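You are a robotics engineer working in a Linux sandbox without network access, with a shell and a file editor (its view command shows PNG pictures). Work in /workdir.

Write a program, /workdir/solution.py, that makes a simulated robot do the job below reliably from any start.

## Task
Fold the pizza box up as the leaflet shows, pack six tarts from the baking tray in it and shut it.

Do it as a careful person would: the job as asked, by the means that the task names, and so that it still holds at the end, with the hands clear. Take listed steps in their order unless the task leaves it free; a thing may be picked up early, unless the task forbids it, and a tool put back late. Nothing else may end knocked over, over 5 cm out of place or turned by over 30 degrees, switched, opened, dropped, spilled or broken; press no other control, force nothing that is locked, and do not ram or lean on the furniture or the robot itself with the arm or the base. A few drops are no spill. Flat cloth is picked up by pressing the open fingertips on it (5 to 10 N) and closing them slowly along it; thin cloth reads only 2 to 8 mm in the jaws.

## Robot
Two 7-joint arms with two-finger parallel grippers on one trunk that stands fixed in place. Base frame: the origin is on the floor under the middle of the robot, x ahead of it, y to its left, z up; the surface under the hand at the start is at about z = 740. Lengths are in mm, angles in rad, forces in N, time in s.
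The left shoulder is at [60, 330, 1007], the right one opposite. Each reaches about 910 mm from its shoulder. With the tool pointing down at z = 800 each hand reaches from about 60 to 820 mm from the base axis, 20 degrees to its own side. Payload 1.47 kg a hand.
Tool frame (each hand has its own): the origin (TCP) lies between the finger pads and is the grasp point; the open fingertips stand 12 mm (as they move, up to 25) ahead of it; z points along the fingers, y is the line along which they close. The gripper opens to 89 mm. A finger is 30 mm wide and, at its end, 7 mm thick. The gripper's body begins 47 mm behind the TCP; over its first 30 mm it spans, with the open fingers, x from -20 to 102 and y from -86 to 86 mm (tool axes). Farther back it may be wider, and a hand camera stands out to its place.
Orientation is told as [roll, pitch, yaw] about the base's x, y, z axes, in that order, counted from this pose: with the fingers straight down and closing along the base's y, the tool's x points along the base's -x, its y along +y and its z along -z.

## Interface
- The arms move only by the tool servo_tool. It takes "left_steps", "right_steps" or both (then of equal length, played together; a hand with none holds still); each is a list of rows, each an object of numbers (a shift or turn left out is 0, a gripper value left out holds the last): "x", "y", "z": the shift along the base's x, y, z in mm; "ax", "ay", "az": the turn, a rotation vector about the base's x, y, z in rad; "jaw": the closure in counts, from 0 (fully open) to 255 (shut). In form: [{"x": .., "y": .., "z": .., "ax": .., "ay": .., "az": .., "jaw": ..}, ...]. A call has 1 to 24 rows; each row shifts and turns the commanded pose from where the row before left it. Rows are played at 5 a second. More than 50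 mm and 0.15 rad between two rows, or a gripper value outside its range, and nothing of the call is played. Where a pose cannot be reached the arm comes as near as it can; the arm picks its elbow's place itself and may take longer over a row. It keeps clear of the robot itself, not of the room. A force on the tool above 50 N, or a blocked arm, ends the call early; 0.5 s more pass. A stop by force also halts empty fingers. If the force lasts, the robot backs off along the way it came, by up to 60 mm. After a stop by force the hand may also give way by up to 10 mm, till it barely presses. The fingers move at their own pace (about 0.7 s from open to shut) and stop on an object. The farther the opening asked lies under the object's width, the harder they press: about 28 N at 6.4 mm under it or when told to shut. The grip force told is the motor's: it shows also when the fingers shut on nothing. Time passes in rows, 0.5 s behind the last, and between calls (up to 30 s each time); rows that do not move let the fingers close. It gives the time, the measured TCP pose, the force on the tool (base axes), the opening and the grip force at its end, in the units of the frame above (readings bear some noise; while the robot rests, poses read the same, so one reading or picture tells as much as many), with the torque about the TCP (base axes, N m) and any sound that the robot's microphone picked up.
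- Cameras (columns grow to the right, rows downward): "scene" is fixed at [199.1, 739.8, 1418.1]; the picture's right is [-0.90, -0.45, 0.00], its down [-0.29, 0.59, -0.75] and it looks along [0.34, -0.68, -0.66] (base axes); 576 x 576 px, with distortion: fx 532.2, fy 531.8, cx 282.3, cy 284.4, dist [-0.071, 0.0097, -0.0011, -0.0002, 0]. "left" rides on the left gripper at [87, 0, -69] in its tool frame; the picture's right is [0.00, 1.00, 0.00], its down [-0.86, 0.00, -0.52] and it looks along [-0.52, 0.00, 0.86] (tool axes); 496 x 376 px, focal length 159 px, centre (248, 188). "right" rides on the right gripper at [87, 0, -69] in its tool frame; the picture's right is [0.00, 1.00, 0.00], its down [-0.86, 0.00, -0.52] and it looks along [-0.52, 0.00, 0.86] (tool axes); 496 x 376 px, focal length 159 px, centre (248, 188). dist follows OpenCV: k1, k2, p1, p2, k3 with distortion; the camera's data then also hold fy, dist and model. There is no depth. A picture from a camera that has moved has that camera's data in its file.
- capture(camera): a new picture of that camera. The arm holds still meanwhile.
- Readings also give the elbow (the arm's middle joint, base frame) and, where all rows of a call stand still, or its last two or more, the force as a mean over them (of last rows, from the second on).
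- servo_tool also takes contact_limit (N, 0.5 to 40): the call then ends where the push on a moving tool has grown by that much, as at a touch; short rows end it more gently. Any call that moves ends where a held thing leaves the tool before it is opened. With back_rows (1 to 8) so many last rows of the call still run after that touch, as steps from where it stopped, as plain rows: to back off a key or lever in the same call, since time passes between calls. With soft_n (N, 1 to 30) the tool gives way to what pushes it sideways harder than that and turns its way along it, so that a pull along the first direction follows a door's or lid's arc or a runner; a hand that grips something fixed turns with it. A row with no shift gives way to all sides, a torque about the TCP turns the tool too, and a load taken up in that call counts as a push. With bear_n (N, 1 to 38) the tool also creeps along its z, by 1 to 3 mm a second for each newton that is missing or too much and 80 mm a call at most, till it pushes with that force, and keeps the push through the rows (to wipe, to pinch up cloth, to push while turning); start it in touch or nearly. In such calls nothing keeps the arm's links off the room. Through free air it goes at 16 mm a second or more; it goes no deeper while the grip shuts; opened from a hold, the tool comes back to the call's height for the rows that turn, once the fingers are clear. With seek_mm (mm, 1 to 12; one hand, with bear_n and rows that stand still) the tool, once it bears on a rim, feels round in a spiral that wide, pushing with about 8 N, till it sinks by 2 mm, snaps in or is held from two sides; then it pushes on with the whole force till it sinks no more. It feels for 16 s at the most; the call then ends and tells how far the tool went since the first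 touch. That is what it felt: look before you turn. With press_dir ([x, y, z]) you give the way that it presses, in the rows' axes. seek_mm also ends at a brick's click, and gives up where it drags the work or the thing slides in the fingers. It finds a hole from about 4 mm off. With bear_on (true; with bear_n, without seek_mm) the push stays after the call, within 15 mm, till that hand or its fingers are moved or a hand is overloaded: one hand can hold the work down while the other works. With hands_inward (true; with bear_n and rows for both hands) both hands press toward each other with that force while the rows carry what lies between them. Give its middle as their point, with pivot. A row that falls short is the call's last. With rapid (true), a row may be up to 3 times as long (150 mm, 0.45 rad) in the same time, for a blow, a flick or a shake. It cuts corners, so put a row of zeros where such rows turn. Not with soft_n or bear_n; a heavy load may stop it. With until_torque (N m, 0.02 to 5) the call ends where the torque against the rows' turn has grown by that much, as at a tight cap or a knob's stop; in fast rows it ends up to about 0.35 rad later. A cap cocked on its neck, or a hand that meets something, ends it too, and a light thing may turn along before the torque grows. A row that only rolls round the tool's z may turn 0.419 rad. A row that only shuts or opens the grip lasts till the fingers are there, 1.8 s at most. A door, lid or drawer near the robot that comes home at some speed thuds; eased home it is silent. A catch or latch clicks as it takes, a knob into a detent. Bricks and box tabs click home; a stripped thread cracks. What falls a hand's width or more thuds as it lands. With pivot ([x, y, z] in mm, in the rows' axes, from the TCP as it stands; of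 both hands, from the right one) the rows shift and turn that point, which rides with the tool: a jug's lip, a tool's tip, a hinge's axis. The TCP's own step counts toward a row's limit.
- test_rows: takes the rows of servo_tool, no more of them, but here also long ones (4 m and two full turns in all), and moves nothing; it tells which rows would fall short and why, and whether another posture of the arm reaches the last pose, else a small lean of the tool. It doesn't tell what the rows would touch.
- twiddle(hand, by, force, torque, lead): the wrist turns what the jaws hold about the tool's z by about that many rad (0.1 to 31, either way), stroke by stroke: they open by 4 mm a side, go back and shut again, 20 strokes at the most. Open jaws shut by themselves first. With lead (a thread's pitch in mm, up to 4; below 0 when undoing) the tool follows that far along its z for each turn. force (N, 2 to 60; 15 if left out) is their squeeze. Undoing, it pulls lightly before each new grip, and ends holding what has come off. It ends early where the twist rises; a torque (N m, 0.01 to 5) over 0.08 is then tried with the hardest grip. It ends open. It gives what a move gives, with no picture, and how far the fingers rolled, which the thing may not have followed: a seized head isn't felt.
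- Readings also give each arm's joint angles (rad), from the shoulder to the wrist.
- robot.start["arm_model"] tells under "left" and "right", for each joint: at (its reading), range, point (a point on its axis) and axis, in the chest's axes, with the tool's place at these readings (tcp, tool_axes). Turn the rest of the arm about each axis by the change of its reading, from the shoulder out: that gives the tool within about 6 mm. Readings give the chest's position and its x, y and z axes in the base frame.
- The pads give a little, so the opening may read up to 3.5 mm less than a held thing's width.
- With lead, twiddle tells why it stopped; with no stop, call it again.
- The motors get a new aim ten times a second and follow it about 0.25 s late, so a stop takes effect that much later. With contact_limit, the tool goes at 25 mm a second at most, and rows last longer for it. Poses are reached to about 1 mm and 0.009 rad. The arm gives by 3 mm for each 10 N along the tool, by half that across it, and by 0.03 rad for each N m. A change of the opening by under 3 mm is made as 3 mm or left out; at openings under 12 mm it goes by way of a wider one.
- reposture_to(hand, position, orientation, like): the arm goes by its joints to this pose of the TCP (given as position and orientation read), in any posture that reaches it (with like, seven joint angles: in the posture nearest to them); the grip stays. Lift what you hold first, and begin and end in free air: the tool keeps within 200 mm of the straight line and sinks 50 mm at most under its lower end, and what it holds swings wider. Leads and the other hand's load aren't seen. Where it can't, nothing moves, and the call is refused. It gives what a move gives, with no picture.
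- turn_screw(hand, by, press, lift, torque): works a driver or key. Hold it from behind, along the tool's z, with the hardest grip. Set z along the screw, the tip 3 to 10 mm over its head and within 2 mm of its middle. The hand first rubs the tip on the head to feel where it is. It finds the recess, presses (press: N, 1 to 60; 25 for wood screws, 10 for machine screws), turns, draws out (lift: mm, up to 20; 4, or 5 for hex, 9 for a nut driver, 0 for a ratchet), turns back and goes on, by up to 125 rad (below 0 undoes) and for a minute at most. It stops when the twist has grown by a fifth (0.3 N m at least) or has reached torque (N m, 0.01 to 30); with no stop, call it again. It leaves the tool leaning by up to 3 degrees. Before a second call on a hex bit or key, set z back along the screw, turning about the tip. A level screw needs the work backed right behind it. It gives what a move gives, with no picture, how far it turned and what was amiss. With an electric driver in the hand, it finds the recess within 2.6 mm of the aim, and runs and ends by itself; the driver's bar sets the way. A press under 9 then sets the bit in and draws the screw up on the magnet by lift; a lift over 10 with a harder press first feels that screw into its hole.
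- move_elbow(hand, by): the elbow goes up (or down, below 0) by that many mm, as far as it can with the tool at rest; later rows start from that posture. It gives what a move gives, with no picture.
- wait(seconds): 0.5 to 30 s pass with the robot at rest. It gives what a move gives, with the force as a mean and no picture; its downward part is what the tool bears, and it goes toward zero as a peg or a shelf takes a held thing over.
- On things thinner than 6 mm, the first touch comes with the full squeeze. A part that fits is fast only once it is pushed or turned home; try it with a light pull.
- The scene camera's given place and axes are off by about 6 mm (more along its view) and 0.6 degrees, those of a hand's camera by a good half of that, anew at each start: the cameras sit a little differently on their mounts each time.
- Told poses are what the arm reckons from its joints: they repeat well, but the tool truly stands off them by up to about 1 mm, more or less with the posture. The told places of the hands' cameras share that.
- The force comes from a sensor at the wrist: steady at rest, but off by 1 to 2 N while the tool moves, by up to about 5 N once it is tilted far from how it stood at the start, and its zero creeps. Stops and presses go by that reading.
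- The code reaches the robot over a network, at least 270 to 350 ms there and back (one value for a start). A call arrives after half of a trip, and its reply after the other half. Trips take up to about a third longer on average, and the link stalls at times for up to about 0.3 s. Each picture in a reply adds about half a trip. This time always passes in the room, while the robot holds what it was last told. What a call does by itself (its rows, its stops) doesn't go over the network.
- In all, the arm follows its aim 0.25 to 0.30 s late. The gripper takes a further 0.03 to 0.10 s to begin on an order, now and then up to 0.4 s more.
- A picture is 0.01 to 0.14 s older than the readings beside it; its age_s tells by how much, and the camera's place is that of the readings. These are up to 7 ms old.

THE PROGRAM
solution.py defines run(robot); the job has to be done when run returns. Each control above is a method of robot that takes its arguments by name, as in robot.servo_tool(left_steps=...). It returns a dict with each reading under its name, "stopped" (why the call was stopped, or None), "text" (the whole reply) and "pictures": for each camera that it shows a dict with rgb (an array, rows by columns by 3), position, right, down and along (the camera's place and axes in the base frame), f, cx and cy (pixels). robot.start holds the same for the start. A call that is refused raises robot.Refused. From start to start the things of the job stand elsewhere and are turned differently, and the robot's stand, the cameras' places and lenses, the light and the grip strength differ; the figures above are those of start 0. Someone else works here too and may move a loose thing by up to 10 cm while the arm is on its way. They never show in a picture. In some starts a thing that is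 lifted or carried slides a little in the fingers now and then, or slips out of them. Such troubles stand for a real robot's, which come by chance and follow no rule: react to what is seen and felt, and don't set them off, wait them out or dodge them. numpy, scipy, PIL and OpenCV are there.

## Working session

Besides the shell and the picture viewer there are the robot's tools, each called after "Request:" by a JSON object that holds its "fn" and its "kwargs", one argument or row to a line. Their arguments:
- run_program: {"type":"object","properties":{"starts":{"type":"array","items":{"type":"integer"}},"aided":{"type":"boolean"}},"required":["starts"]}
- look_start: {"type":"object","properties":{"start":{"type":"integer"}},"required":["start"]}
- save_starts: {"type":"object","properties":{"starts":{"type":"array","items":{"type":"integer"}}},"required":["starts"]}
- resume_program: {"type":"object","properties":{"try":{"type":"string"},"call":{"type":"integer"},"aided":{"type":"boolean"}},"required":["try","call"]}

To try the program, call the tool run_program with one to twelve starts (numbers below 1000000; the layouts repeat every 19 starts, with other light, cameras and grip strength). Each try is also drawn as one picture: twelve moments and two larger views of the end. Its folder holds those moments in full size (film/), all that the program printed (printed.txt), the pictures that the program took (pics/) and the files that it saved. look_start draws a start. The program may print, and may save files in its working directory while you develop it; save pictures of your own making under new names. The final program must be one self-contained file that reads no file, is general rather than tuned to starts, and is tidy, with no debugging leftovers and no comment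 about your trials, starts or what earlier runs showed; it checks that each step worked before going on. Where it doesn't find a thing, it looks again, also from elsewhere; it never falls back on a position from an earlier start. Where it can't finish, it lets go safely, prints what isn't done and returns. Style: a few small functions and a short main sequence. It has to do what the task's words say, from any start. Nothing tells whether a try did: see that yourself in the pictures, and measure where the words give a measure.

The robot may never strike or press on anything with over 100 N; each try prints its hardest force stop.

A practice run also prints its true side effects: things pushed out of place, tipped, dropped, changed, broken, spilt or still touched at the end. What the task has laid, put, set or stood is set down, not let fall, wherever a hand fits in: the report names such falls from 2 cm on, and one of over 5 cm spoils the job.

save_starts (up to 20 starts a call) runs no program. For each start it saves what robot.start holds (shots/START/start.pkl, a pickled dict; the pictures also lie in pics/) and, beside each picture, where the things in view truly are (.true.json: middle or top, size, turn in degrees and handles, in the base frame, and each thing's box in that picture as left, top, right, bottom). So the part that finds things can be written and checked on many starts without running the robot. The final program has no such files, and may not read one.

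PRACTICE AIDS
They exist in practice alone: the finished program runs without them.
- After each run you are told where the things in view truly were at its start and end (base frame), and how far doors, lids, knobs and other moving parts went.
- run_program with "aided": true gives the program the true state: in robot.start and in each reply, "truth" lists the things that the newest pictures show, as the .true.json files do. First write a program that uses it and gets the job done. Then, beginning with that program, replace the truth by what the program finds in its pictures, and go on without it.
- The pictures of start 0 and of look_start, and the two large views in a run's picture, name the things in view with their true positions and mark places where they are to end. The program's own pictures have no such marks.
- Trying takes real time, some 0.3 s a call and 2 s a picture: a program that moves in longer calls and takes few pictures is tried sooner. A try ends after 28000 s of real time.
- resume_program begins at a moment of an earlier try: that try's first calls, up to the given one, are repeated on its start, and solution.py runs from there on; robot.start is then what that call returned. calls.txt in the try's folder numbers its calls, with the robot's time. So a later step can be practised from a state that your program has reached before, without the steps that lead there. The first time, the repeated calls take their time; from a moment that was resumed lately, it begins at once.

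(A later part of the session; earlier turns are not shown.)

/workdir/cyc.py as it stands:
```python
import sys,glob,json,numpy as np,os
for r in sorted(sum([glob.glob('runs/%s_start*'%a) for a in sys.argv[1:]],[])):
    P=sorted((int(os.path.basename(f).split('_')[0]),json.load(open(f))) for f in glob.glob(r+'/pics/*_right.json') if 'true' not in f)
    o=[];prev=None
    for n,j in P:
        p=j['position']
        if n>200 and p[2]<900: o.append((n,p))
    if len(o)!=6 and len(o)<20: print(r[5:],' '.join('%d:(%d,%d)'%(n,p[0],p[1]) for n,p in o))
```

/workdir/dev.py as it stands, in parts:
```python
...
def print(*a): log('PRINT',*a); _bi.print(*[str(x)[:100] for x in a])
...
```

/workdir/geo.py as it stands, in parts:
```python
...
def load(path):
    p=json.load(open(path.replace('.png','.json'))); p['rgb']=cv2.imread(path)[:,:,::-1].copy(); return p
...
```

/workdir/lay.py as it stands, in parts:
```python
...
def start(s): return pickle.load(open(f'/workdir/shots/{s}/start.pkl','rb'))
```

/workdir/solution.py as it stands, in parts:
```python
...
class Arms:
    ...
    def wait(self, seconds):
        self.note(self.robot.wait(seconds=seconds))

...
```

Request:
{"fn": "run_program", "kwargs": {
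  "starts": [240015,240016,240017,240018,240019,240020,240021,240022]
}}

```text
start 240015: the program ran to its end; ended at 888 s after 387 calls; force stops 0; side effects: none; picture: runs/110_start240015/film.png
truly, at the start (base frame, mm): pizza box middle [576.0, 196.0, 741.0], turned -3.0 degrees; tart middle [712.0, -80.0, 754.0], turned -157.0 degrees; pizza box inside top [576.0, 198.0, 743.0], turned -3.0 degrees; tart middle [628.0, -79.0, 754.0], turned 89.0 degrees; tart middle [796.0, -81.0, 754.0], turned -43.0 degrees; tart middle [711.0, -163.0, 754.0], turned -100.0 degrees; tart middle [795.0, -164.0, 754.0], turned 14.0 degrees; tart middle [627.0, -162.0, 754.0], turned 146.0 degrees; pizza box left side middle [457.0, 203.0, 741.0], turned to 0.0 degrees (shut 90.0, open 0.0); pizza box left front ear middle [449.0, 77.0, 741.0], turned to -0.0 degrees (shut 90.0, open 0.0); pizza box front wall middle [568.0, 72.0, 741.0], turned to -0.0 degrees (shut 90.0, open 0.0); pizza box wall top middle [567.0, 46.0, 741.0], turned to 0.0 degrees (shut 90.0, open 0.0); pizza box inner wall middle [565.0, 21.0, 741.0], turned to 0.0 degrees (shut 90.0, open 0.0); pizza box left back ear middle [465.0, 327.0, 741.0], turned to 0.0 degrees (shut 90.0, open 0.0); wash nozzle middle [595.0, -515.0, 764.0], turned -90.0 degrees; pizza box back wall middle [583.0, 320.0, 741.0], turned to -0.0 degrees (shut 90.0, open 0.0)
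truly, at the end (base frame, mm): pizza box middle [439.0, 107.0, 741.0], turned 0.0 degrees; pizza box inside top [439.0, 108.0, 743.0], turned 0.0 degrees; pizza box wall top middle [439.0, 8.0, 786.0], turned to 91.8 degrees (shut 90.0, open 0.0); pizza box front wall middle [439.0, 5.0, 764.0], turned to 89.4 degrees (shut 90.0, open 0.0); pizza box inner wall middle [439.0, 12.0, 764.0], turned to 87.3 degrees (shut 90.0, open 0.0); pizza box lid flap middle [439.0, 17.0, 762.0], turned to 85.0 degrees (shut 90.0, open 0.0); pizza box lid middle [439.0, 114.0, 783.0], turned to 94.6 degrees (shut 90.0, open 0.0); pizza box right front ear middle [507.0, 8.0, 764.0], turned to 89.6 degrees (shut 90.0, open 0.0); pizza box left lid wing middle [346.0, 111.0, 766.0], turned to 87.7 degrees (shut 90.0, open 0.0); pizza box left side middle [342.0, 107.0, 764.0], turned to 90.0 degrees (shut 90.0, open 0.0); pizza box right lid wing middle [531.0, 111.0, 766.0], turned to 87.7 degrees (shut 90.0, open 0.0); pizza box right side middle [535.0, 107.0, 764.0], turned to 90.0 degrees (shut 90.0, open 0.0); pizza box left back ear middle [368.0, 205.0, 764.0], turned to 89.4 degrees (shut 90.0, open 0.0); pizza box back wall middle [439.0, 209.0, 764.0], turned to 87.3 degrees (shut 90.0, open 0.0); pizza box right back ear middle [510.0, 205.0, 764.0], turned to 89.4 degrees (shut 90.0, open 0.0); baking tray middle [712.0, -121.0, 744.0], turned 89.0 degrees
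truly, parts that move: pizza box left side turns from 90 (shut) to 0 (open) degrees: 0 at the start, 0 to 151.8 on the way, 90 at the end; pizza box left front ear turns from 90 (shut) to 0 (open) degrees: -0 at the start, -49.4 to 150.8 on the way, 89.6 at the end; pizza box front wall turns from 90 (shut) to 0 (open) degrees: -0 at the start, -0 to 90.7 on the way, 89.4 at the end; pizza box wall top turns from 90 (shut) to 0 (open) degrees: 0 at the start, 0 to 98.5 on the way, 91.8 at the end; pizza box inner wall turns from 90 (shut) to 0 (open) degrees: 0 at the start, 0 to 109.3 on the way, 87.3 at the end; pizza box left back ear turns from 90 (shut) to 0 (open) degrees: 0 at the start, -49.4 to 150.6 on the way, 89.4 at the end; pizza box back wall turns from 90 (shut) to 0 (open) degrees: -0 at the start, -2.5 to 90.5 on the way, 87.3 at the end; pizza box left lid wing turns from 90 (shut) to 0 (open) degrees: 0 at the start, 0 to 145.1 on the way, 87.7 at the end
The box is folded, packed with six tarts and shut.

start 240016: the program ran to its end; ended at 939 s after 436 calls; force stops 0; side effects: tart broken; picture: runs/110_start240016/film.png
truly, at the start (base frame, mm): pizza box middle [637.0, 188.0, 741.0], turned -27.0 degrees; tart middle [541.0, -202.0, 754.0], turned 144.0 degrees; pizza box inside top [638.0, 190.0, 743.0], turned -27.0 degrees; tart middle [624.0, -206.0, 754.0], turned -102.0 degrees; tart middle [708.0, -210.0, 754.0], turned 12.0 degrees; tart middle [545.0, -119.0, 754.0], turned 87.0 degrees; tart middle [628.0, -123.0, 754.0], turned -159.0 degrees; tart middle [712.0, -127.0, 754.0], turned -45.0 degrees; pizza box left front ear middle [474.0, 129.0, 741.0], turned to -0.0 degrees (shut 90.0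, open 0.0); pizza box wall top middle [569.0, 54.0, 741.0], turned to 0.0 degrees (shut 90.0, open 0.0); pizza box inner wall middle [557.0, 32.0, 741.0], turned to 0.0 degrees (shut 90.0, open 0.0); pizza box front wall middle [581.0, 77.0, 741.0], turned to -0.0 degrees (shut 90.0, open 0.0); pizza box left side middle [531.0, 242.0, 741.0], turned to 0.0 degrees (shut 90.0, open 0.0); pizza box right front ear middle [685.0, 21.0, 741.0], turned to -0.0 degrees (shut 90.0, open 0.0); pizza box left back ear middle [588.0, 352.0, 741.0], turned to 0.0 degrees (shut 90.0, open 0.0); baking tray middle [626.0, -164.0, 744.0], turned 87.0 degrees
truly, at the end (base frame, mm): pizza box middle [439.0, 64.0, 741.0], turned 0.0 degrees; tart middle [498.0, 113.0, 753.0], turned 144.0 degrees; pizza box inside top [439.0, 66.0, 743.0], turned 0.0 degrees; pizza box wall top middle [439.0, -34.0, 786.0], turned to 92.9 degrees (shut 90.0, open 0.0); pizza box front wall middle [439.0, -38.0, 764.0], turned to 89.4 degrees (shut 90.0, open 0.0); pizza box inner wall middle [439.0, -31.0, 764.0], turned to 86.2 degrees (shut 90.0, open 0.0); pizza box lid flap middle [439.0, -26.0, 764.0], turned to 86.5 degrees (shut 90.0, open 0.0); pizza box lid middle [439.0, 71.0, 784.0], turned to 93.3 degrees (shut 90.0, open 0.0); pizza box right front ear middle [507.0, -35.0, 764.0], turned to 89.6 degrees (shut 90.0, open 0.0); pizza box left lid wing middle [346.0, 68.0, 767.0], turned to 87.7 degrees (shut 90.0, open 0.0); pizza box left side middle [343.0, 64.0, 764.0], turned to 89.9 degrees (shut 90.0, open 0.0); pizza box right lid wing middle [532.0, 68.0, 767.0], turned to 87.7 degrees (shut 90.0, open 0.0); pizza box right side middle [536.0, 64.0, 764.0], turned to 90.0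 degrees (shut 90.0, open 0.0); pizza box left back ear middle [368.0, 163.0, 764.0], turned to 89.4 degrees (shut 90.0, open 0.0); pizza box back wall middle [439.0, 166.0, 764.0], turned to 88.0 degrees (shut 90.0, open 0.0); pizza box right back ear middle [510.0, 162.0, 764.0], turned to 89.4 degrees (shut 90.0, open 0.0)
truly, parts that move: pizza box left front ear turns from 90 (shut) to 0 (open) degrees: -0 at the start, -62.4 to 151.5 on the way, 89.6 at the end; pizza box wall top turns from 90 (shut) to 0 (open) degrees: 0 at the start, 0 to 98.4 on the way, 92.9 at the end; pizza box inner wall turns from 90 (shut) to 0 (open) degrees: 0 at the start, 0 to 98.9 on the way, 86.2 at the end; pizza box front wall turns from 90 (shut) to 0 (open) degrees: -0 at the start, -0 to 90.6 on the way, 89.4 at the end; pizza box left side turns from 90 (shut) to 0 (open) degrees: 0 at the start, 0 to 155.6 on the way, 89.9 at the end; pizza box right front ear turns from 90 (shut) to 0 (open) degrees: -0 at the start, -72.6 to 150.1 on the way, 89.6 at the end; pizza box left back ear turns from 90 (shut) to 0 (open) degrees: 0 at the start, -62.3 to 152.8 on the way, 89.4 at the end; pizza box left lid wing turns from 90 (shut) to 0 (open) degrees: 0 at the start, 0 to 145.2 on the way, 87.7 at the end
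The box is folded, packed with six tarts and shut.

start 240017: the program ran to its end; ended at 960 s after 429 calls; force stops 2, the hardest at 50 N; side effects: none; picture: runs/110_start240017/film.png
truly, at the start (base frame, mm): pizza box middle [586.0, 153.0, 741.0], turned 3.0 degrees; tart middle [707.0, -206.0, 754.0], turned 12.0 degrees; pizza box inside top [586.0, 155.0, 743.0], turned 3.0 degrees; tart middle [628.0, -118.0, 754.0], turned -159.0 degrees; tart middle [711.0, -123.0, 754.0], turned -45.0 degrees; tart middle [623.0, -201.0, 754.0], turned -102.0 degrees; tart middle [539.0, -196.0, 754.0], turned 144.0 degrees; tart middle [544.0, -113.0, 754.0], turned 87.0 degrees; pizza box left side middle [467.0, 147.0, 741.0], turned to 0.0 degrees (shut 90.0, open 0.0); pizza box left front ear middle [473.0, 21.0, 741.0], turned to -0.0 degrees (shut 90.0, open 0.0); pizza box front wall middle [592.0, 29.0, 741.0], turned to -0.0 degrees (shut 90.0, open 0.0); pizza box wall top middle [593.0, 3.0, 741.0], turned to 0.0 degrees (shut 90.0, open 0.0); pizza box inner wall middle [594.0, -22.0, 741.0], turned to 0.0 degrees (shut 90.0, open 0.0); pizza box left back ear middle [461.0, 271.0, 741.0], turned to 0.0 degrees (shut 90.0, open 0.0); pizza box back wall middle [580.0, 277.0, 741.0], turned to -0.0 degrees (shut 90.0, open 0.0); baking tray middle [625.0, -159.0, 744.0], turned 87.0 degrees
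truly, at the end (base frame, mm): pizza box middle [439.0, 69.0, 741.0], turned 0.0 degrees; pizza box inside top [439.0, 71.0, 743.0], turned 0.0 degrees; pizza box wall top middle [439.0, -30.0, 786.0], turned to 92.2 degrees (shut 90.0, open 0.0); pizza box front wall middle [439.0, -33.0, 764.0], turned to 89.4 degrees (shut 90.0, open 0.0); pizza box inner wall middle [439.0, -26.0, 764.0], turned to 86.9 degrees (shut 90.0, open 0.0); pizza box lid flap middle [439.0, -21.0, 762.0], turned to 85.0 degrees (shut 90.0, open 0.0); pizza box lid middle [439.0, 76.0, 783.0], turned to 94.6 degrees (shut 90.0, open 0.0); pizza box right front ear middle [507.0, -29.0, 764.0], turned to 89.6 degrees (shut 90.0, open 0.0); pizza box left lid wing middle [346.0, 74.0, 765.0], turned to 87.7 degrees (shut 90.0, open 0.0); pizza box left side middle [342.0, 69.0, 764.0], turned to 90.0 degrees (shut 90.0, open 0.0); pizza box right lid wing middle [532.0, 74.0, 765.0], turned to 87.7 degrees (shut 90.0, open 0.0); pizza box right side middle [535.0, 69.0, 764.0], turned to 90.0 degrees (shut 90.0, open 0.0); pizza box left back ear middle [368.0, 167.0, 764.0], turned to 89.4 degrees (shut 90.0, open 0.0); pizza box back wall middle [439.0, 172.0, 764.0], turned to 87.3 degrees (shut 90.0, open 0.0); pizza box right back ear middle [510.0, 167.0, 764.0], turned to 89.4 degrees (shut 90.0, open 0.0); baking tray middle [625.0, -159.0, 744.0], turned 87.0 degrees
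truly, parts that move: pizza box left side turns from 90 (shut) to 0 (open) degrees: 0 at the start, 0 to 153 on the way, 90 at the end; pizza box left front ear turns from 90 (shut) to 0 (open) degrees: -0 at the start, -53.5 to 151.8 on the way, 89.6 at the end; pizza box front wall turns from 90 (shut) to 0 (open) degrees: -0 at the start, -0 to 90.7 on the way, 89.4 at the end; pizza box wall top turns from 90 (shut) to 0 (open) degrees: 0 at the start, 0 to 98.4 on the way, 92.2 at the end; pizza box inner wall turns from 90 (shut) to 0 (open) degrees: 0 at the start, 0 to 109.8 on the way, 86.9 at the end; pizza box left back ear turns from 90 (shut) to 0 (open) degrees: 0 at the start, -53.5 to 149.2 on the way, 89.4 at the end; pizza box back wall turns from 90 (shut) to 0 (open) degrees: -0 at the start, -2.4 to 90.6 on the way, 87.3 at the end; pizza box left lid wing turns from 90 (shut) to 0 (open) degrees: 0 at the start, -1.4 to 143.8 on the way, 87.7 at the end
Letting go: a move was stopped: stopped in row 10 (right hand): the force on the tool passed its limit at 50 N (the readings are from after the stop); the commanded pose is now the measured one
Letting go: a move was stopped: stopped in row 10 (right hand): the force on the tool passed its limit at 50 N (the readings are from after the stop); the commanded pose is now the measured one
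The box is folded, packed with six tarts and shut.

start 240018: the program ran to its end; ended at 954 s after 427 calls; force stops 0; side effects: none; picture: runs/110_start240018/film.png
truly, at the start (base frame, mm): pizza box middle [570.0, 161.0, 741.0], turned 29.0 degrees; tart middle [729.0, -85.0, 754.0], turned -30.0 degrees; pizza box inside top [569.0, 163.0, 743.0], turned 29.0 degrees; tart middle [747.0, -166.0, 754.0], turned 27.0 degrees; tart middle [665.0, -184.0, 754.0], turned -87.0 degrees; tart middle [565.0, -121.0, 754.0], turned 102.0 degrees; tart middle [647.0, -103.0, 754.0], turned -144.0 degrees; tart middle [583.0, -202.0, 754.0], turned 159.0 degrees; pizza box back wall middle [510.0, 271.0, 741.0], turned to -0.0 degrees (shut 90.0, open 0.0); pizza box right back ear middle [615.0, 327.0, 741.0], turned to 0.0 degrees (shut 90.0, open 0.0); pizza box right side middle [674.0, 218.0, 741.0], turned to 0.0 degrees (shut 90.0, open 0.0); pizza box lid middle [453.0, 375.0, 741.0], turned to 0.0 degrees (shut 90.0, open 0.0); pizza box right lid wing middle [548.0, 430.0, 741.0], turned to 0.0 degrees (shut 90.0, open 0.0); pizza box left back ear middle [406.0, 213.0, 741.0], turned to 0.0 degrees (shut 90.0, open 0.0); pizza box left side middle [465.0, 104.0, 741.0], turned to 0.0 degrees (shut 90.0, open 0.0); pizza box front wall middle [629.0, 52.0, 741.0], turned to -0.0 degrees (shut 90.0, open 0.0)
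truly, at the end (base frame, mm): pizza box middle [438.0, 99.0, 741.0], turned 0.0 degrees; pizza box inside top [438.0, 100.0, 743.0], turned 0.0 degrees; pizza box wall top middle [438.0, 0.0, 786.0], turned to 91.8 degrees (shut 90.0, open 0.0); pizza box front wall middle [438.0, -3.0, 764.0], turned to 89.4 degrees (shut 90.0, open 0.0); pizza box inner wall middle [438.0, 4.0, 764.0], turned to 87.3 degrees (shut 90.0, open 0.0); pizza box lid flap middle [438.0, 9.0, 762.0], turned to 85.0 degrees (shut 90.0, open 0.0); pizza box lid middle [438.0, 106.0, 783.0], turned to 94.6 degrees (shut 90.0, open 0.0); pizza box left lid wing middle [346.0, 104.0, 765.0], turned to 87.7 degrees (shut 90.0, open 0.0); pizza box left side middle [342.0, 99.0, 764.0], turned to 90.1 degrees (shut 90.0, open 0.0); pizza box right lid wing middle [531.0, 103.0, 765.0], turned to 87.7 degrees (shut 90.0, open 0.0); pizza box right side middle [535.0, 99.0, 764.0], turned to 90.1 degrees (shut 90.0, open 0.0); pizza box left back ear middle [367.0, 197.0, 764.0], turned to 89.4 degrees (shut 90.0, open 0.0); pizza box back wall middle [438.0, 201.0, 764.0], turned to 87.3 degrees (shut 90.0, open 0.0); pizza box right back ear middle [509.0, 197.0, 764.0], turned to 89.4 degrees (shut 90.0, open 0.0); baking tray middle [656.0, -143.0, 744.0], turned 102.0 degrees
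truly, parts that move: pizza box back wall turns from 90 (shut) to 0 (open) degrees: -0 at the start, -2.4 to 90.5 on the way, 87.3 at the end; pizza box right back ear turns from 90 (shut) to 0 (open) degrees: 0 at the start, -72.7 to 153.4 on the way, 89.4 at the end; pizza box right side turns from 90 (shut) to 0 (open) degrees: 0 at the start, -0.1 to 158.9 on the way, 90.1 at the end; pizza box lid turns from 90 (shut) to 0 (open) degrees: 0 at the start, -2.5 to 94.6 on the way, 94.6 at the end; pizza box right lid wing turns from 90 (shut) to 0 (open) degrees: 0 at the start, -2 to 143.7 on the way, 87.7 at the end; pizza box left back ear turns from 90 (shut) to 0 (open) degrees: 0 at the start, -48.3 to 149.7 on the way, 89.4 at the end; pizza box left side turns from 90 (shut) to 0 (open) degrees: 0 at the start, 0 to 151.5 on the way, 90.1 at the end; pizza box front wall turns from 90 (shut) to 0 (open) degrees: -0 at the start, -0 to 90.7 on the way, 89.4 at the end
The box is folded, packed with six tarts and shut.

start 240019: the program ran to its end; ended at 992 s after 440 calls; force stops 0; side effects: none; picture: runs/110_start240019/film.png
truly, at the start (base frame, mm): pizza box middle [595.0, 336.0, 741.0], turned -16.0 degrees; tart middle [670.0, 33.0, 754.0], turned -38.0 degrees; pizza box inside top [596.0, 338.0, 743.0], turned -16.0 degrees; tart middle [591.0, -56.0, 754.0], turned -95.0 degrees; tart middle [586.0, 27.0, 754.0], turned -152.0 degrees; tart middle [507.0, -61.0, 754.0], turned 151.0 degrees; tart middle [675.0, -50.0, 754.0], turned 19.0 degrees; tart middle [502.0, 22.0, 754.0], turned 94.0 degrees; pizza box left front ear middle [445.0, 248.0, 741.0], turned to -0.0 degrees (shut 90.0, open 0.0); pizza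 box front wall middle [560.0, 217.0, 741.0], turned to -0.0 degrees (shut 90.0, open 0.0); pizza box wall top middle [553.0, 192.0, 741.0], turned to 0.0 degrees (shut 90.0, open 0.0); pizza box inner wall middle [545.0, 168.0, 741.0], turned to 0.0 degrees (shut 90.0, open 0.0); pizza box left side middle [481.0, 370.0, 741.0], turned to 0.0 degrees (shut 90.0, open 0.0); rinse arm middle [605.0, -210.0, 762.0], turned 0.0 degrees; baking tray middle [589.0, -14.0, 744.0], turned 94.0 degrees; wash arm middle [605.0, -285.0, 764.0], turned 0.0 degrees
truly, at the end (base frame, mm): pizza box middle [439.0, 216.0, 741.0], turned 0.0 degrees; pizza box inside top [439.0, 218.0, 743.0], turned 0.0 degrees; tart middle [385.0, 266.0, 753.0], turned 151.0 degrees; tart middle [384.0, 191.0, 753.0], turned -39.0 degrees; tart middle [439.0, 171.0, 753.0], turned 19.0 degrees; pizza box wall top middle [439.0, 118.0, 786.0], turned to 92.0 degrees (shut 90.0, open 0.0); pizza box front wall middle [439.0, 114.0, 764.0], turned to 89.4 degrees (shut 90.0, open 0.0); pizza box inner wall middle [439.0, 121.0, 764.0], turned to 87.1 degrees (shut 90.0, open 0.0); pizza box lid flap middle [439.0, 126.0, 762.0], turned to 85.1 degrees (shut 90.0, open 0.0); pizza box lid middle [439.0, 223.0, 783.0], turned to 94.5 degrees (shut 90.0, open 0.0); pizza box left lid wing middle [346.0, 221.0, 766.0], turned to 87.7 degrees (shut 90.0, open 0.0); pizza box left side middle [343.0, 216.0, 764.0], turned to 90.1 degrees (shut 90.0, open 0.0); pizza box right lid wing middle [532.0, 221.0, 766.0], turned to 87.7 degrees (shut 90.0, open 0.0); pizza box right side middle [536.0, 216.0, 764.0], turned to 90.1 degrees (shut 90.0, open 0.0); pizza box left back ear middle [368.0, 315.0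, 764.0], turned to 89.4 degrees (shut 90.0, open 0.0); pizza box back wall middle [439.0, 319.0, 764.0], turned to 87.3 degrees (shut 90.0, open 0.0)
truly, parts that move: pizza box left front ear turns from 90 (shut) to 0 (open) degrees: -0 at the start, -78.6 to 153.1 on the way, 89.6 at the end; pizza box front wall turns from 90 (shut) to 0 (open) degrees: -0 at the start, -0 to 90.7 on the way, 89.4 at the end; pizza box wall top turns from 90 (shut) to 0 (open) degrees: 0 at the start, 0 to 98.4 on the way, 92 at the end; pizza box inner wall turns from 90 (shut) to 0 (open) degrees: 0 at the start, 0 to 109.4 on the way, 87.1 at the end; pizza box left side turns from 90 (shut) to 0 (open) degrees: 0 at the start, 0 to 160.7 on the way, 90.1 at the end; pizza box left back ear turns from 90 (shut) to 0 (open) degrees: 0 at the start, -78.6 to 152.3 on the way, 89.4 at the end; pizza box left lid wing turns from 90 (shut) to 0 (open) degrees: 0 at the start, -1.7 to 144.2 on the way, 87.7 at the end; pizza box back wall turns from 90 (shut) to 0 (open) degrees: -0 at the start, -2.4 to 90.6 on the way, 87.3 at the end
The box is folded, packed with six tarts and shut.

start 240020: the program ran to its end; ended at 916 s after 407 calls; force stops 0; side effects: none; picture: runs/110_start240020/film.png
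truly, at the start (base frame, mm): pizza box middle [556.0, 210.0, 741.0], turned -12.0 degrees; tart middle [652.0, -82.0, 754.0], turned -46.0 degrees; pizza box inside top [556.0, 212.0, 743.0], turned -12.0 degrees; tart middle [562.0, -158.0, 754.0], turned -103.0 degrees; tart middle [485.0, -69.0, 754.0], turned 86.0 degrees; tart middle [569.0, -76.0, 754.0], turned -160.0 degrees; tart middle [479.0, -152.0, 754.0], turned 143.0 degrees; tart middle [646.0, -165.0, 754.0], turned 11.0 degrees; pizza box back wall middle [581.0, 332.0, 741.0], turned to -0.0 degrees (shut 90.0, open 0.0); pizza box right side middle [673.0, 186.0, 741.0], turned to 0.0 degrees (shut 90.0, open 0.0); pizza box left side middle [439.0, 234.0, 741.0], turned to 0.0 degrees (shut 90.0, open 0.0); pizza box front wall middle [531.0, 88.0, 741.0], turned to -0.0 degrees (shut 90.0, open 0.0); pizza box right back ear middle [698.0, 307.0, 741.0], turned to 0.0 degrees (shut 90.0, open 0.0); pizza box left back ear middle [465.0, 355.0, 741.0], turned to 0.0 degrees (shut 90.0, open 0.0); pizza box wall top middle [525.0, 63.0, 741.0], turned to 0.0 degrees (shut 90.0, open 0.0); pizza box right front ear middle [647.0, 62.0, 741.0], turned to -0.0 degrees (shut 90.0, open 0.0)
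truly, at the end (base frame, mm): pizza box middle [437.0, 117.0, 741.0], turned 0.0 degrees; tart middle [492.0, 166.0, 753.0], turned 143.0 degrees; pizza box inside top [437.0, 118.0, 743.0], turned 0.0 degrees; tart middle [382.0, 166.0, 753.0], turned 87.0 degrees; pizza box wall top middle [436.0, 18.0, 786.0], turned to 92.2 degrees (shut 90.0, open 0.0); pizza box front wall middle [436.0, 15.0, 764.0], turned to 89.4 degrees (shut 90.0, open 0.0); pizza box inner wall middle [436.0, 22.0, 764.0], turned to 86.9 degrees (shut 90.0, open 0.0); pizza box lid flap middle [436.0, 27.0, 762.0], turned to 85.0 degrees (shut 90.0, open 0.0); pizza box lid middle [437.0, 124.0, 783.0], turned to 94.6 degrees (shut 90.0, open 0.0); pizza box right front ear middle [504.0, 18.0, 764.0], turned to 89.6 degrees (shut 90.0, open 0.0); pizza box left lid wing middle [344.0, 122.0, 766.0], turned to 87.7 degrees (shut 90.0, open 0.0); pizza box left side middle [340.0, 117.0, 764.0], turned to 90.1 degrees (shut 90.0, open 0.0); pizza box right lid wing middle [529.0, 121.0, 766.0], turned to 87.7 degrees (shut 90.0, open 0.0); pizza box right side middle [533.0, 117.0, 764.0], turned to 90.0 degrees (shut 90.0, open 0.0); pizza box left back ear middle [366.0, 215.0, 764.0], turned to 89.4 degrees (shut 90.0, open 0.0); pizza box back wall middle [437.0, 219.0, 764.0], turned to 87.3 degrees (shut 90.0, open 0.0)
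truly, parts that move: pizza box back wall turns from 90 (shut) to 0 (open) degrees: -0 at the start, -2.5 to 90.6 on the way, 87.3 at the end; pizza box right side turns from 90 (shut) to 0 (open) degrees: 0 at the start, 0 to 158.1 on the way, 90 at the end; pizza box left side turns from 90 (shut) to 0 (open) degrees: 0 at the start, 0 to 157.2 on the way, 90.1 at the end; pizza box front wall turns from 90 (shut) to 0 (open) degrees: -0 at the start, -0 to 90.7 on the way, 89.4 at the end; pizza box right back ear turns from 90 (shut) to 0 (open) degrees: 0 at the start, -70.2 to 152.9 on the way, 89.4 at the end; pizza box left back ear turns from 90 (shut) to 0 (open) degrees: 0 at the start, -67.3 to 150.3 on the way, 89.4 at the end; pizza box wall top turns from 90 (shut) to 0 (open) degrees: 0 at the start, 0 to 98.5 on the way, 92.2 at the end; pizza box right front ear turns from 90 (shut) to 0 (open) degrees: -0 at the start, -70.2 to 151.7 on the way, 89.6 at the end
The box is folded, packed with six tarts and shut.

start 240021: the program ran to its end; ended at 899 s after 403 calls; force stops 0; side effects: none; picture: runs/110_start240021/film.png
truly, at the start (base frame, mm): pizza box middle [558.0, 257.0, 741.0], turned 8.0 degrees; tart middle [664.0, -35.0, 754.0], turned -159.0 degrees; pizza box inside top [558.0, 259.0, 743.0], turned 8.0 degrees; tart middle [660.0, -118.0, 754.0], turned -102.0 degrees; tart middle [748.0, -39.0, 754.0], turned -45.0 degrees; tart middle [580.0, -31.0, 754.0], turned 87.0 degrees; tart middle [744.0, -122.0, 754.0], turned 12.0 degrees; tart middle [576.0, -114.0, 754.0], turned 144.0 degrees; pizza box left side middle [440.0, 240.0, 741.0], turned to 0.0 degrees (shut 90.0, open 0.0); pizza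 box left front ear middle [457.0, 115.0, 741.0], turned to -0.0 degrees (shut 90.0, open 0.0); pizza box left back ear middle [423.0, 363.0, 741.0], turned to 0.0 degrees (shut 90.0, open 0.0); baking tray middle [662.0, -76.0, 744.0], turned 87.0 degrees; rinse arm middle [655.0, -260.0, 762.0], turned 0.0 degrees; pizza box inner wall middle [582.0, 83.0, 741.0], turned to 0.0 degrees (shut 90.0, open 0.0); pizza box front wall middle [575.0, 134.0, 741.0], turned to -0.0 degrees (shut 90.0, open 0.0); pizza box wall top middle [579.0, 108.0, 741.0], turned to 0.0 degrees (shut 90.0, open 0.0)
truly, at the end (base frame, mm): pizza box middle [437.0, 151.0, 741.0], turned 0.0 degrees; pizza box inside top [437.0, 153.0, 743.0], turned 0.0 degrees; tart middle [493.0, 125.0, 753.0], turned -159.0 degrees; pizza box wall top middle [436.0, 53.0, 786.0], turned to 92.1 degrees (shut 90.0, open 0.0); pizza box front wall middle [436.0, 49.0, 764.0], turned to 89.4 degrees (shut 90.0, open 0.0); pizza box inner wall middle [436.0, 57.0, 764.0], turned to 87.0 degrees (shut 90.0, open 0.0); pizza box lid flap middle [436.0, 61.0, 763.0], turned to 85.3 degrees (shut 90.0, open 0.0); pizza box lid middle [437.0, 158.0, 784.0], turned to 94.3 degrees (shut 90.0, open 0.0); pizza box left lid wing middle [344.0, 156.0, 766.0], turned to 87.7 degrees (shut 90.0, open 0.0); pizza box left side middle [340.0, 151.0, 764.0], turned to 90.0 degrees (shut 90.0, open 0.0); pizza box right lid wing middle [529.0, 156.0, 766.0], turned to 87.7 degrees (shut 90.0, open 0.0); pizza box right side middle [533.0, 151.0, 764.0], turned to 90.0 degrees (shut 90.0, open 0.0); pizza box left back ear middle [366.0, 250.0, 764.0], turned to 89.4 degrees (shut 90.0, open 0.0); pizza box back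 wall middle [437.0, 254.0, 764.0], turned to 87.3 degrees (shut 90.0, open 0.0); pizza box right back ear middle [508.0, 250.0, 764.0], turned to 89.4 degrees (shut 90.0, open 0.0); baking tray middle [662.0, -76.0, 744.0], turned 87.0 degrees
truly, parts that move: pizza box left side turns from 90 (shut) to 0 (open) degrees: 0 at the start, 0 to 152.2 on the way, 90 at the end; pizza box left front ear turns from 90 (shut) to 0 (open) degrees: -0 at the start, -50.9 to 149.9 on the way, 89.6 at the end; pizza box left back ear turns from 90 (shut) to 0 (open) degrees: 0 at the start, -50.9 to 150.1 on the way, 89.4 at the end; pizza box inner wall turns from 90 (shut) to 0 (open) degrees: 0 at the start, 0 to 109.4 on the way, 87 at the end; pizza box front wall turns from 90 (shut) to 0 (open) degrees: -0 at the start, -0 to 90.7 on the way, 89.4 at the end; pizza box wall top turns from 90 (shut) to 0 (open) degrees: 0 at the start, 0 to 98.5 on the way, 92.1 at the end; pizza box left lid wing turns from 90 (shut) to 0 (open) degrees: 0 at the start, -1.8 to 143.7 on the way, 87.7 at the end; pizza box lid turns from 90 (shut) to 0 (open) degrees: 0 at the start, -3.3 to 94.3 on the way, 94.3 at the end
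The box is folded, packed with six tarts and shut.

start 240022: the program ran to its end; ended at 971 s after 428 calls; force stops 0; side effects: none; picture: runs/110_start240022/film.png
truly, at the start (base frame, mm): pizza box middle [558.0, 186.0, 741.0], turned -12.0 degrees; tart middle [500.0, -64.0, 754.0], turned 85.0 degrees; pizza box inside top [558.0, 188.0, 743.0], turned -12.0 degrees; tart middle [583.0, -72.0, 754.0], turned -161.0 degrees; tart middle [492.0, -147.0, 754.0], turned 142.0 degrees; tart middle [667.0, -80.0, 754.0], turned -47.0 degrees; tart middle [659.0, -162.0, 754.0], turned 10.0 degrees; tart middle [575.0, -154.0, 754.0], turned -104.0 degrees; baking tray middle [579.0, -113.0, 744.0], turned 85.0 degrees; rinse arm middle [605.0, -310.0, 762.0], turned 0.0 degrees; wash arm middle [605.0, -385.0, 764.0], turned 0.0 degrees; pizza box inner wall middle [520.0, 15.0, 741.0], turned to 0.0 degrees (shut 90.0, open 0.0); pizza box wall top middle [525.0, 40.0, 741.0], turned to 0.0 degrees (shut 90.0, open 0.0); pizza box left side middle [441.0, 212.0, 741.0], turned to 0.0 degrees (shut 90.0, open 0.0); wash nozzle middle [495.0, -465.0, 764.0], turned -90.0 degrees; pizza box front wall middle [531.0, 65.0, 741.0], turned to -0.0 degrees (shut 90.0, open 0.0)
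truly, at the end (base frame, mm): pizza box middle [437.0, 115.0, 741.0], turned 0.0 degrees; tart middle [494.0, 163.0, 753.0], turned 141.0 degrees; pizza box inside top [437.0, 117.0, 743.0], turned 0.0 degrees; tart middle [382.0, 164.0, 753.0], turned 85.0 degrees; pizza box wall top middle [437.0, 17.0, 786.0], turned to 92.5 degrees (shut 90.0, open 0.0); pizza box front wall middle [437.0, 14.0, 764.0], turned to 89.4 degrees (shut 90.0, open 0.0); pizza box inner wall middle [437.0, 21.0, 764.0], turned to 86.6 degrees (shut 90.0, open 0.0); pizza box lid flap middle [437.0, 25.0, 762.0], turned to 85.0 degrees (shut 90.0, open 0.0); pizza box lid middle [437.0, 122.0, 783.0], turned to 94.6 degrees (shut 90.0, open 0.0); pizza box right front ear middle [505.0, 17.0, 764.0], turned to 89.6 degrees (shut 90.0, open 0.0); pizza box left lid wing middle [345.0, 120.0, 766.0], turned to 87.7 degrees (shut 90.0, open 0.0); pizza box left side middle [341.0, 115.0, 764.0], turned to 90.1 degrees (shut 90.0, open 0.0); pizza box right lid wing middle [530.0, 120.0, 766.0], turned to 87.7 degrees (shut 90.0, open 0.0); pizza box right side middle [534.0, 115.0, 764.0], turned to 90.1 degrees (shut 90.0, open 0.0); pizza box left back ear middle [366.0, 214.0, 764.0], turned to 89.4 degrees (shut 90.0, open 0.0); pizza box back wall middle [437.0, 218.0, 764.0], turned to 87.3 degrees (shut 90.0, open 0.0)
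truly, parts that move: pizza box inner wall turns from 90 (shut) to 0 (open) degrees: 0 at the start, 0 to 110.3 on the way, 86.6 at the end; pizza box wall top turns from 90 (shut) to 0 (open) degrees: 0 at the start, 0 to 98.5 on the way, 92.5 at the end; pizza box left side turns from 90 (shut) to 0 (open) degrees: 0 at the start, 0 to 154.5 on the way, 90.1 at the end; pizza box front wall turns from 90 (shut) to 0 (open) degrees: -0 at the start, -0 to 90.7 on the way, 89.4 at the end; pizza box left lid wing turns from 90 (shut) to 0 (open) degrees: 0 at the start, -1.2 to 144.7 on the way, 87.7 at the end; pizza box left back ear turns from 90 (shut) to 0 (open) degrees: 0 at the start, -58.9 to 148.4 on the way, 89.4 at the end; pizza box lid turns from 90 (shut) to 0 (open) degrees: 0 at the start, -1.4 to 94.6 on the way, 94.6 at the end; pizza box lid flap turns from 90 (shut) to 0 (open) degrees: 0 at the start, -1.8 to 114.3 on the way, 85 at the end
The box is folded, packed with six tarts and shut.
```

```bash
cd /workdir && python3 cyc.py 110; awk '$1>=280 {printf "%s:%.1f%s ", $1,$2-p,($4=="servo_tool"?"":substr($4,1,1))} {p=$2}' runs/110_start240016/calls.txt; python3 - <<'E'
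import cv2,numpy as np,glob,os,json
P=sorted((int(os.path.basename(f).split('_')[0]),f) for f in glob.glob('/workdir/runs/110_start240016/pics/*_right.png'))
T=[]
for n,f in P:
    j=json.load(open(f[:-4]+'.json'))
    if n>250 and (j['position'][2]<900 or n>=P[-2][0]):
        a=cv2.imread(f); a=a[110:300,120:376] if j['position'][2]<900 else cv2.resize(a[35:187,110:315],(256,190))
        cv2.putText(a,str(n),(4,16),0,0.55,(0,255,255),2); T.append(a)
while len(T)%5: T.append(T[0]*0)
cv2.imwrite('/workdir/m1.png',np.vstack([np.hstack(T[i:i+5]) for i in range(0,len(T),5)]))
E
```

```text
110_start240015 301:(715,-163) 321:(716,-79) 341:(786,-80) 361:(800,-163) 401:(854,-164)
110_start240016 322:(627,-203) 344:(631,-120) 356:(643,-149) 376:(710,-207) 396:(715,-124) 416:(794,-213) 435:(799,-127) 453:(800,-129)
110_start240019 372:(594,-59) 392:(659,27) 416:(678,-55) 436:(744,34) 457:(762,-49)
110_start240020 303:(564,-151) 323:(573,-68) 345:(650,-155) 361:(650,-155) 381:(655,-74) 402:(733,-164) 422:(740,-81)
110_start240022 334:(579,-145) 354:(588,-63) 374:(663,-153) 394:(671,-71) 406:(602,-132) 426:(748,-162) 446:(756,-78)
280:1.7 281:3.9 282:2.6 283:1.0 284:1.8 285:1.7 286:2.4 287:0.3c 288:0.8c 289:2.5 290:0.3c 291:1.8 292:0.3c 293:2.3 294:0.3c 295:1.6 296:0.3c 297:1.6 298:2.2 299:0.3c 300:0.7c 301:2.4 302:0.3c 303:1.8 304:0.3c 305:2.2 306:0.3c 307:1.6 308:0.3c 309:2.6 310:3.1 311:1.7 312:3.9 313:2.5 314:1.0 315:1.6 316:1.7 317:2.3 318:0.3c 319:0.7c 320:2.4 321:0.3c 322:1.8 323:0.3c 324:2.4 325:0.3c 326:1.6 327:0.3c 328:2.6 329:3.2 330:1.1 331:1.6 332:4.4 333:2.2 334:1.7 335:1.6 336:2.2 337:0.4c 338:0.6c 339:2.6 340:0.3c 341:1.8 342:0.3c 343:2.3 344:0.3c 345:1.6 346:0.3c 347:2.5 348:3.5 349:1.6 350:3.0 351:2.5 352:1.1 353:1.6 354:1.7 355:2.2 356:0.3c 357:0.7c 358:2.5 359:0.3c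 360:1.9 361:0.3c 362:2.6 363:0.3c 364:1.6 365:0.3c 366:2.6 367:3.0 368:1.6 369:4.7 370:2.5 371:1.1 372:1.6 373:1.7 374:2.0 375:0.3c 376:0.7c 377:2.4 378:0.3c 379:1.8 380:0.3c 381:2.6 382:0.3c 383:1.6 384:0.3c 385:2.6 386:3.0 387:1.6 388:1.0 389:1.9 390:1.6 391:3.1 392:0.3c 393:0.7c 394:2.5 395:0.3c 396:1.8 397:0.3c 398:2.8 399:0.3c 400:1.6 401:0.2c 402:2.6 403:3.1 404:1.8 405:3.8 406:2.7 407:1.0 408:1.7 409:1.6 410:2.0 411:0.3c 412:0.7c 413:1.4 414:0.3c 415:5.0 416:5.2 417:1.2 418:2.3 419:5.7 420:2.0 421:3.1 422:1.4 423:2.1 424:1.8 425:5.0 426:1.4 427:1.5 428:1.4 429:2.1 430:1.3 431:2.6 432:3.8w 433:2.1 434:2.4 435:2.5 436:0.3c 
```

View /workdir/m1.png

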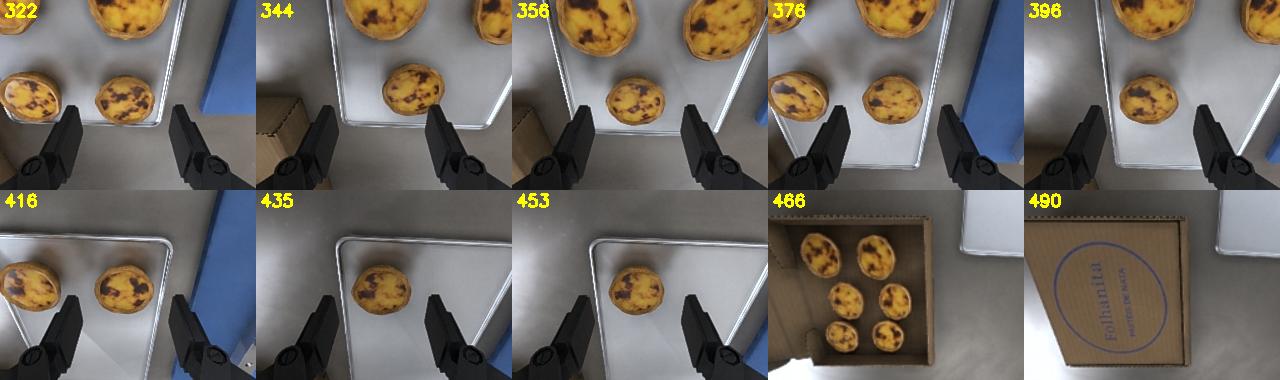

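```bash
cd /workdir && cat > probe.py <<'E'
def run(robot):
    s=robot.start
    print({k.replace('right_',''):v for k,v in s.items() if k.startswith('right') and 'joint' not in k and 'elbow' not in k or k in('stopped','heard','t')})
E
cp probe.py solution.py
```

```text
(no output)
```

Request:
{"fn": "resume_program", "kwargs": {
  "try": "110_start240016",
  "call": 386
}}

```text
start 240016: the program ran to its end; ended at 840 s after 0 calls; force stops 0; side effects: tart broken; tart is still touched; picture: runs/111_start240016/film.png
truly, at the start (base frame, mm): pizza box middle [637.0, 188.0, 741.0], turned -27.0 degrees; tart middle [541.0, -202.0, 754.0], turned 144.0 degrees; pizza box inside top [638.0, 190.0, 743.0], turned -27.0 degrees; tart middle [624.0, -206.0, 754.0], turned -102.0 degrees; tart middle [708.0, -210.0, 754.0], turned 12.0 degrees; tart middle [545.0, -119.0, 754.0], turned 87.0 degrees; tart middle [628.0, -123.0, 754.0], turned -159.0 degrees; tart middle [712.0, -127.0, 754.0], turned -45.0 degrees; pizza box left front ear middle [474.0, 129.0, 741.0], turned to -0.0 degrees (shut 90.0, open 0.0); pizza box wall top middle [569.0, 54.0, 741.0], turned to 0.0 degrees (shut 90.0, open 0.0); pizza box inner wall middle [557.0, 32.0, 741.0], turned to 0.0 degrees (shut 90.0, open 0.0); pizza box front wall middle [581.0, 77.0, 741.0], turned to -0.0 degrees (shut 90.0, open 0.0); pizza box left side middle [531.0, 242.0, 741.0], turned to 0.0 degrees (shut 90.0, open 0.0); pizza box right front ear middle [685.0, 21.0, 741.0], turned to -0.0 degrees (shut 90.0, open 0.0); pizza box left back ear middle [588.0, 352.0, 741.0], turned to 0.0 degrees (shut 90.0, open 0.0); baking tray middle [626.0, -164.0, 744.0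], turned 87.0 degrees
truly, at the end (base frame, mm): pizza box middle [439.0, 64.0, 741.0], turned 0.0 degrees; tart middle [497.0, 114.0, 753.0], turned 144.0 degrees; pizza box inside top [439.0, 66.0, 743.0], turned 0.0 degrees; tart middle [383.0, 114.0, 753.0], turned 86.0 degrees; tart middle [439.0, 94.0, 753.0], turned -102.0 degrees; tart middle [495.0, 39.0, 753.0], turned -158.0 degrees; tart middle [384.0, 38.0, 753.0], turned 12.0 degrees; tart middle [712.0, -127.0, 754.0], turned -45.0 degrees; baking tray middle [627.0, -164.0, 744.0], turned 87.0 degrees; pizza box lid flap middle [439.0, 364.0, 890.0], turned to 60.3 degrees (shut 90.0, open 0.0); pizza box right front ear middle [507.0, -34.0, 764.0], turned to 89.6 degrees (shut 90.0, open 0.0); pizza box leaflet middle [907.0, -5.0, 873.0], turned -91.0 degrees; rinse arm middle [655.0, -360.0, 762.0], turned 0.0 degrees; pizza box left lid wing middle [346.0, 278.0, 834.0], turned to 86.0 degrees (shut 90.0, open 0.0); pizza box lid middle [439.0, 285.0, 818.0], turned to 3.0 degrees (shut 90.0, open 0.0); pizza box right side middle [535.0, 65.0, 764.0], turned to 90.0 degrees (shut 90.0, open 0.0)
truly, parts that move: pizza box left front ear turns from 90 (shut) to 0 (open) degrees: -0 at the start, -62.4 to 151.5 on the way, 89.6 at the end; pizza box wall top turns from 90 (shut) to 0 (open) degrees: 0 at the start, 0 to 98.4 on the way, 92.9 at the end; pizza box inner wall turns from 90 (shut) to 0 (open) degrees: 0 at the start, 0 to 98.9 on the way, 86.2 at the end; pizza box front wall turns from 90 (shut) to 0 (open) degrees: -0 at the start, -0 to 90.6 on the way, 89.4 at the end; pizza box left side turns from 90 (shut) to 0 (open) degrees: 0 at the start, 0 to 155.6 on the way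, 90 at the end; pizza box right front ear turns from 90 (shut) to 0 (open) degrees: -0 at the start, -72.6 to 150.1 on the way, 89.6 at the end; pizza box left back ear turns from 90 (shut) to 0 (open) degrees: 0 at the start, -62.3 to 152.8 on the way, 89.1 at the end; pizza box left lid wing turns from 90 (shut) to 0 (open) degrees: 0 at the start, 0 to 145.2 on the way, 86 at the end
{'stopped': 'stopped in row 10 (right hand): the held thing left the tool; the commanded pose is now the measured one', 't': 839.5, 'position': [712.3, -127.7, 769.2], 'orientation': [-0.005, 0.0, -3.137], 'wrist_force': [0.8, -0.1, -0.1], 'mean force': [0.52, 0.2, 0.51], 'wrist_torque': [0.03, 0.12, 0.0], 'width': 47.6, 'gripper_force': 1.3}
```

Request:
{"fn": "resume_program", "kwargs": {
  "try": "110_start240016",
  "call": 385
}}

```text
start 240016: the program ran to its end; ended at 837 s after 0 calls; force stops 0; side effects: none; picture: runs/112_start240016/film.png
truly, at the start (base frame, mm): pizza box middle [637.0, 188.0, 741.0], turned -27.0 degrees; tart middle [541.0, -202.0, 754.0], turned 144.0 degrees; pizza box inside top [638.0, 190.0, 743.0], turned -27.0 degrees; tart middle [624.0, -206.0, 754.0], turned -102.0 degrees; tart middle [708.0, -210.0, 754.0], turned 12.0 degrees; tart middle [545.0, -119.0, 754.0], turned 87.0 degrees; tart middle [628.0, -123.0, 754.0], turned -159.0 degrees; tart middle [712.0, -127.0, 754.0], turned -45.0 degrees; pizza box left front ear middle [474.0, 129.0, 741.0], turned to -0.0 degrees (shut 90.0, open 0.0); pizza box wall top middle [569.0, 54.0, 741.0], turned to 0.0 degrees (shut 90.0, open 0.0); pizza box inner wall middle [557.0, 32.0, 741.0], turned to 0.0 degrees (shut 90.0, open 0.0); pizza box front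 wall middle [581.0, 77.0, 741.0], turned to -0.0 degrees (shut 90.0, open 0.0); pizza box left side middle [531.0, 242.0, 741.0], turned to 0.0 degrees (shut 90.0, open 0.0); pizza box right front ear middle [685.0, 21.0, 741.0], turned to -0.0 degrees (shut 90.0, open 0.0); pizza box left back ear middle [588.0, 352.0, 741.0], turned to 0.0 degrees (shut 90.0, open 0.0); baking tray middle [626.0, -164.0, 744.0], turned 87.0 degrees
truly, at the end (base frame, mm): pizza box middle [439.0, 64.0, 741.0], turned 0.0 degrees; tart middle [497.0, 114.0, 753.0], turned 144.0 degrees; pizza box inside top [439.0, 66.0, 743.0], turned 0.0 degrees; tart middle [383.0, 114.0, 753.0], turned 86.0 degrees; tart middle [439.0, 94.0, 753.0], turned -102.0 degrees; tart middle [495.0, 39.0, 753.0], turned -158.0 degrees; tart middle [384.0, 38.0, 753.0], turned 12.0 degrees; tart middle [712.0, -127.0, 754.0], turned -45.0 degrees; baking tray middle [627.0, -164.0, 744.0], turned 87.0 degrees; pizza box lid flap middle [439.0, 364.0, 890.0], turned to 60.3 degrees (shut 90.0, open 0.0); pizza box right front ear middle [507.0, -34.0, 764.0], turned to 89.6 degrees (shut 90.0, open 0.0); pizza box leaflet middle [907.0, -5.0, 873.0], turned -91.0 degrees; rinse arm middle [655.0, -360.0, 762.0], turned 0.0 degrees; pizza box left lid wing middle [346.0, 278.0, 834.0], turned to 86.0 degrees (shut 90.0, open 0.0); pizza box lid middle [439.0, 285.0, 818.0], turned to 3.0 degrees (shut 90.0, open 0.0); pizza box right side middle [535.0, 65.0, 764.0], turned to 90.0 degrees (shut 90.0, open 0.0)
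truly, parts that move: pizza box left front ear turns from 90 (shut) to 0 (open) degrees: -0 at the start, -62.4 to 151.5 on the way, 89.6 at the end; pizza box wall top turns from 90 (shut) to 0 (open) degrees: 0 at the start, 0 to 98.4 on the way, 92.9 at the end; pizza box inner wall turns from 90 (shut) to 0 (open) degrees: 0 at the start, 0 to 98.9 on the way, 86.2 at the end; pizza box front wall turns from 90 (shut) to 0 (open) degrees: -0 at the start, -0 to 90.6 on the way, 89.4 at the end; pizza box left side turns from 90 (shut) to 0 (open) degrees: 0 at the start, 0 to 155.6 on the way, 90 at the end; pizza box right front ear turns from 90 (shut) to 0 (open) degrees: -0 at the start, -72.6 to 150.1 on the way, 89.6 at the end; pizza box left back ear turns from 90 (shut) to 0 (open) degrees: 0 at the start, -62.3 to 152.8 on the way, 89.1 at the end; pizza box left lid wing turns from 90 (shut) to 0 (open) degrees: 0 at the start, 0 to 145.2 on the way, 86 at the end
{'stopped': None, 't': 836.5, 'position': [712.5, -128.2, 769.5], 'orientation': [-0.005, 0.0, -3.136], 'wrist_force': [0.7, 0.0, 0.2], 'wrist_torque': [0.0, 0.1, 0.01], 'width': 69.4, 'gripper_force': 0.0}
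```

```bash
cd /workdir && cat > gx.py <<'E'
import numpy as np
OPEN=88.7
def J(w): return int(np.clip(round(255*(1-w/OPEN)),0,255))
rng=np.random.default_rng(1)
L=open('log.txt','w')
def trial(robot,seq,dz=0,hold=2,rise=0,n=2):
    dy=float(rng.uniform(-1.5,1.5)); dx=float(rng.uniform(-1.5,1.5))
    p=np.array(robot.wait(seconds=0.5)['right_position'])
    g=HOME+[dx,dy,dz]-p
    robot.servo_tool(right_steps=[dict(x=g[0],y=g[1],z=g[2]),{}])
    rows=[]
    for w in seq: rows+=[dict(jaw=J(w))]+[{}]*(n-1)
    if rise: rows[-n]['z']=rise
    rows+=[{}]*hold
    r=robot.servo_tool(right_steps=rows)
    o=[r]+[robot.wait(seconds=0.5) for _ in range(2)]
    if rise: robot.servo_tool(right_steps=[dict(z=-rise),{}])
    robot.servo_tool(right_steps=[dict(jaw=J(70)),{},{}])
    return '%s%.1f/%.1f>%.1f/%.1f'%('*' if r['stopped'] else '',r['right_width'],r['right_gripper_force'],o[-1]['right_width'],o[-1]['right_gripper_force'])
def run(robot):
    global HOME
    HOME=np.array(robot.start['right_position'])
    for name,kw in VARS:
        print(name,' '.join(trial(robot,**kw) for _ in range(N)),file=L,flush=True)
E
cat gx.py > solution.py; cat >> solution.py <<'E'
N=7
VARS=[('base',dict(seq=(55,51.5,48,44.5))),
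('one ',dict(seq=(44.5,),hold=6)),
('52  ',dict(seq=(52,44.5))),
('45.5',dict(seq=(56,52.5,49,45.5))),
('46.2',dict(seq=(56.5,53,49.6,46.2))),
('dz-4',dict(seq=(55,51.5,48,44.5),dz=-4)),
('dz+4',dict(seq=(55,51.5,48,44.5),dz=4)),
('dz+8',dict(seq=(55,51.5,48,44.5),dz=8)),
('rise',dict(seq=(55,51.5,48,44.5),rise=1.5)),
('sink',dict(seq=(55,51.5,48,44.5),rise=-1.0)),
('43.5',dict(seq=(54,50.5,47,43.5))),
]
E
```

```text
(no output)
```

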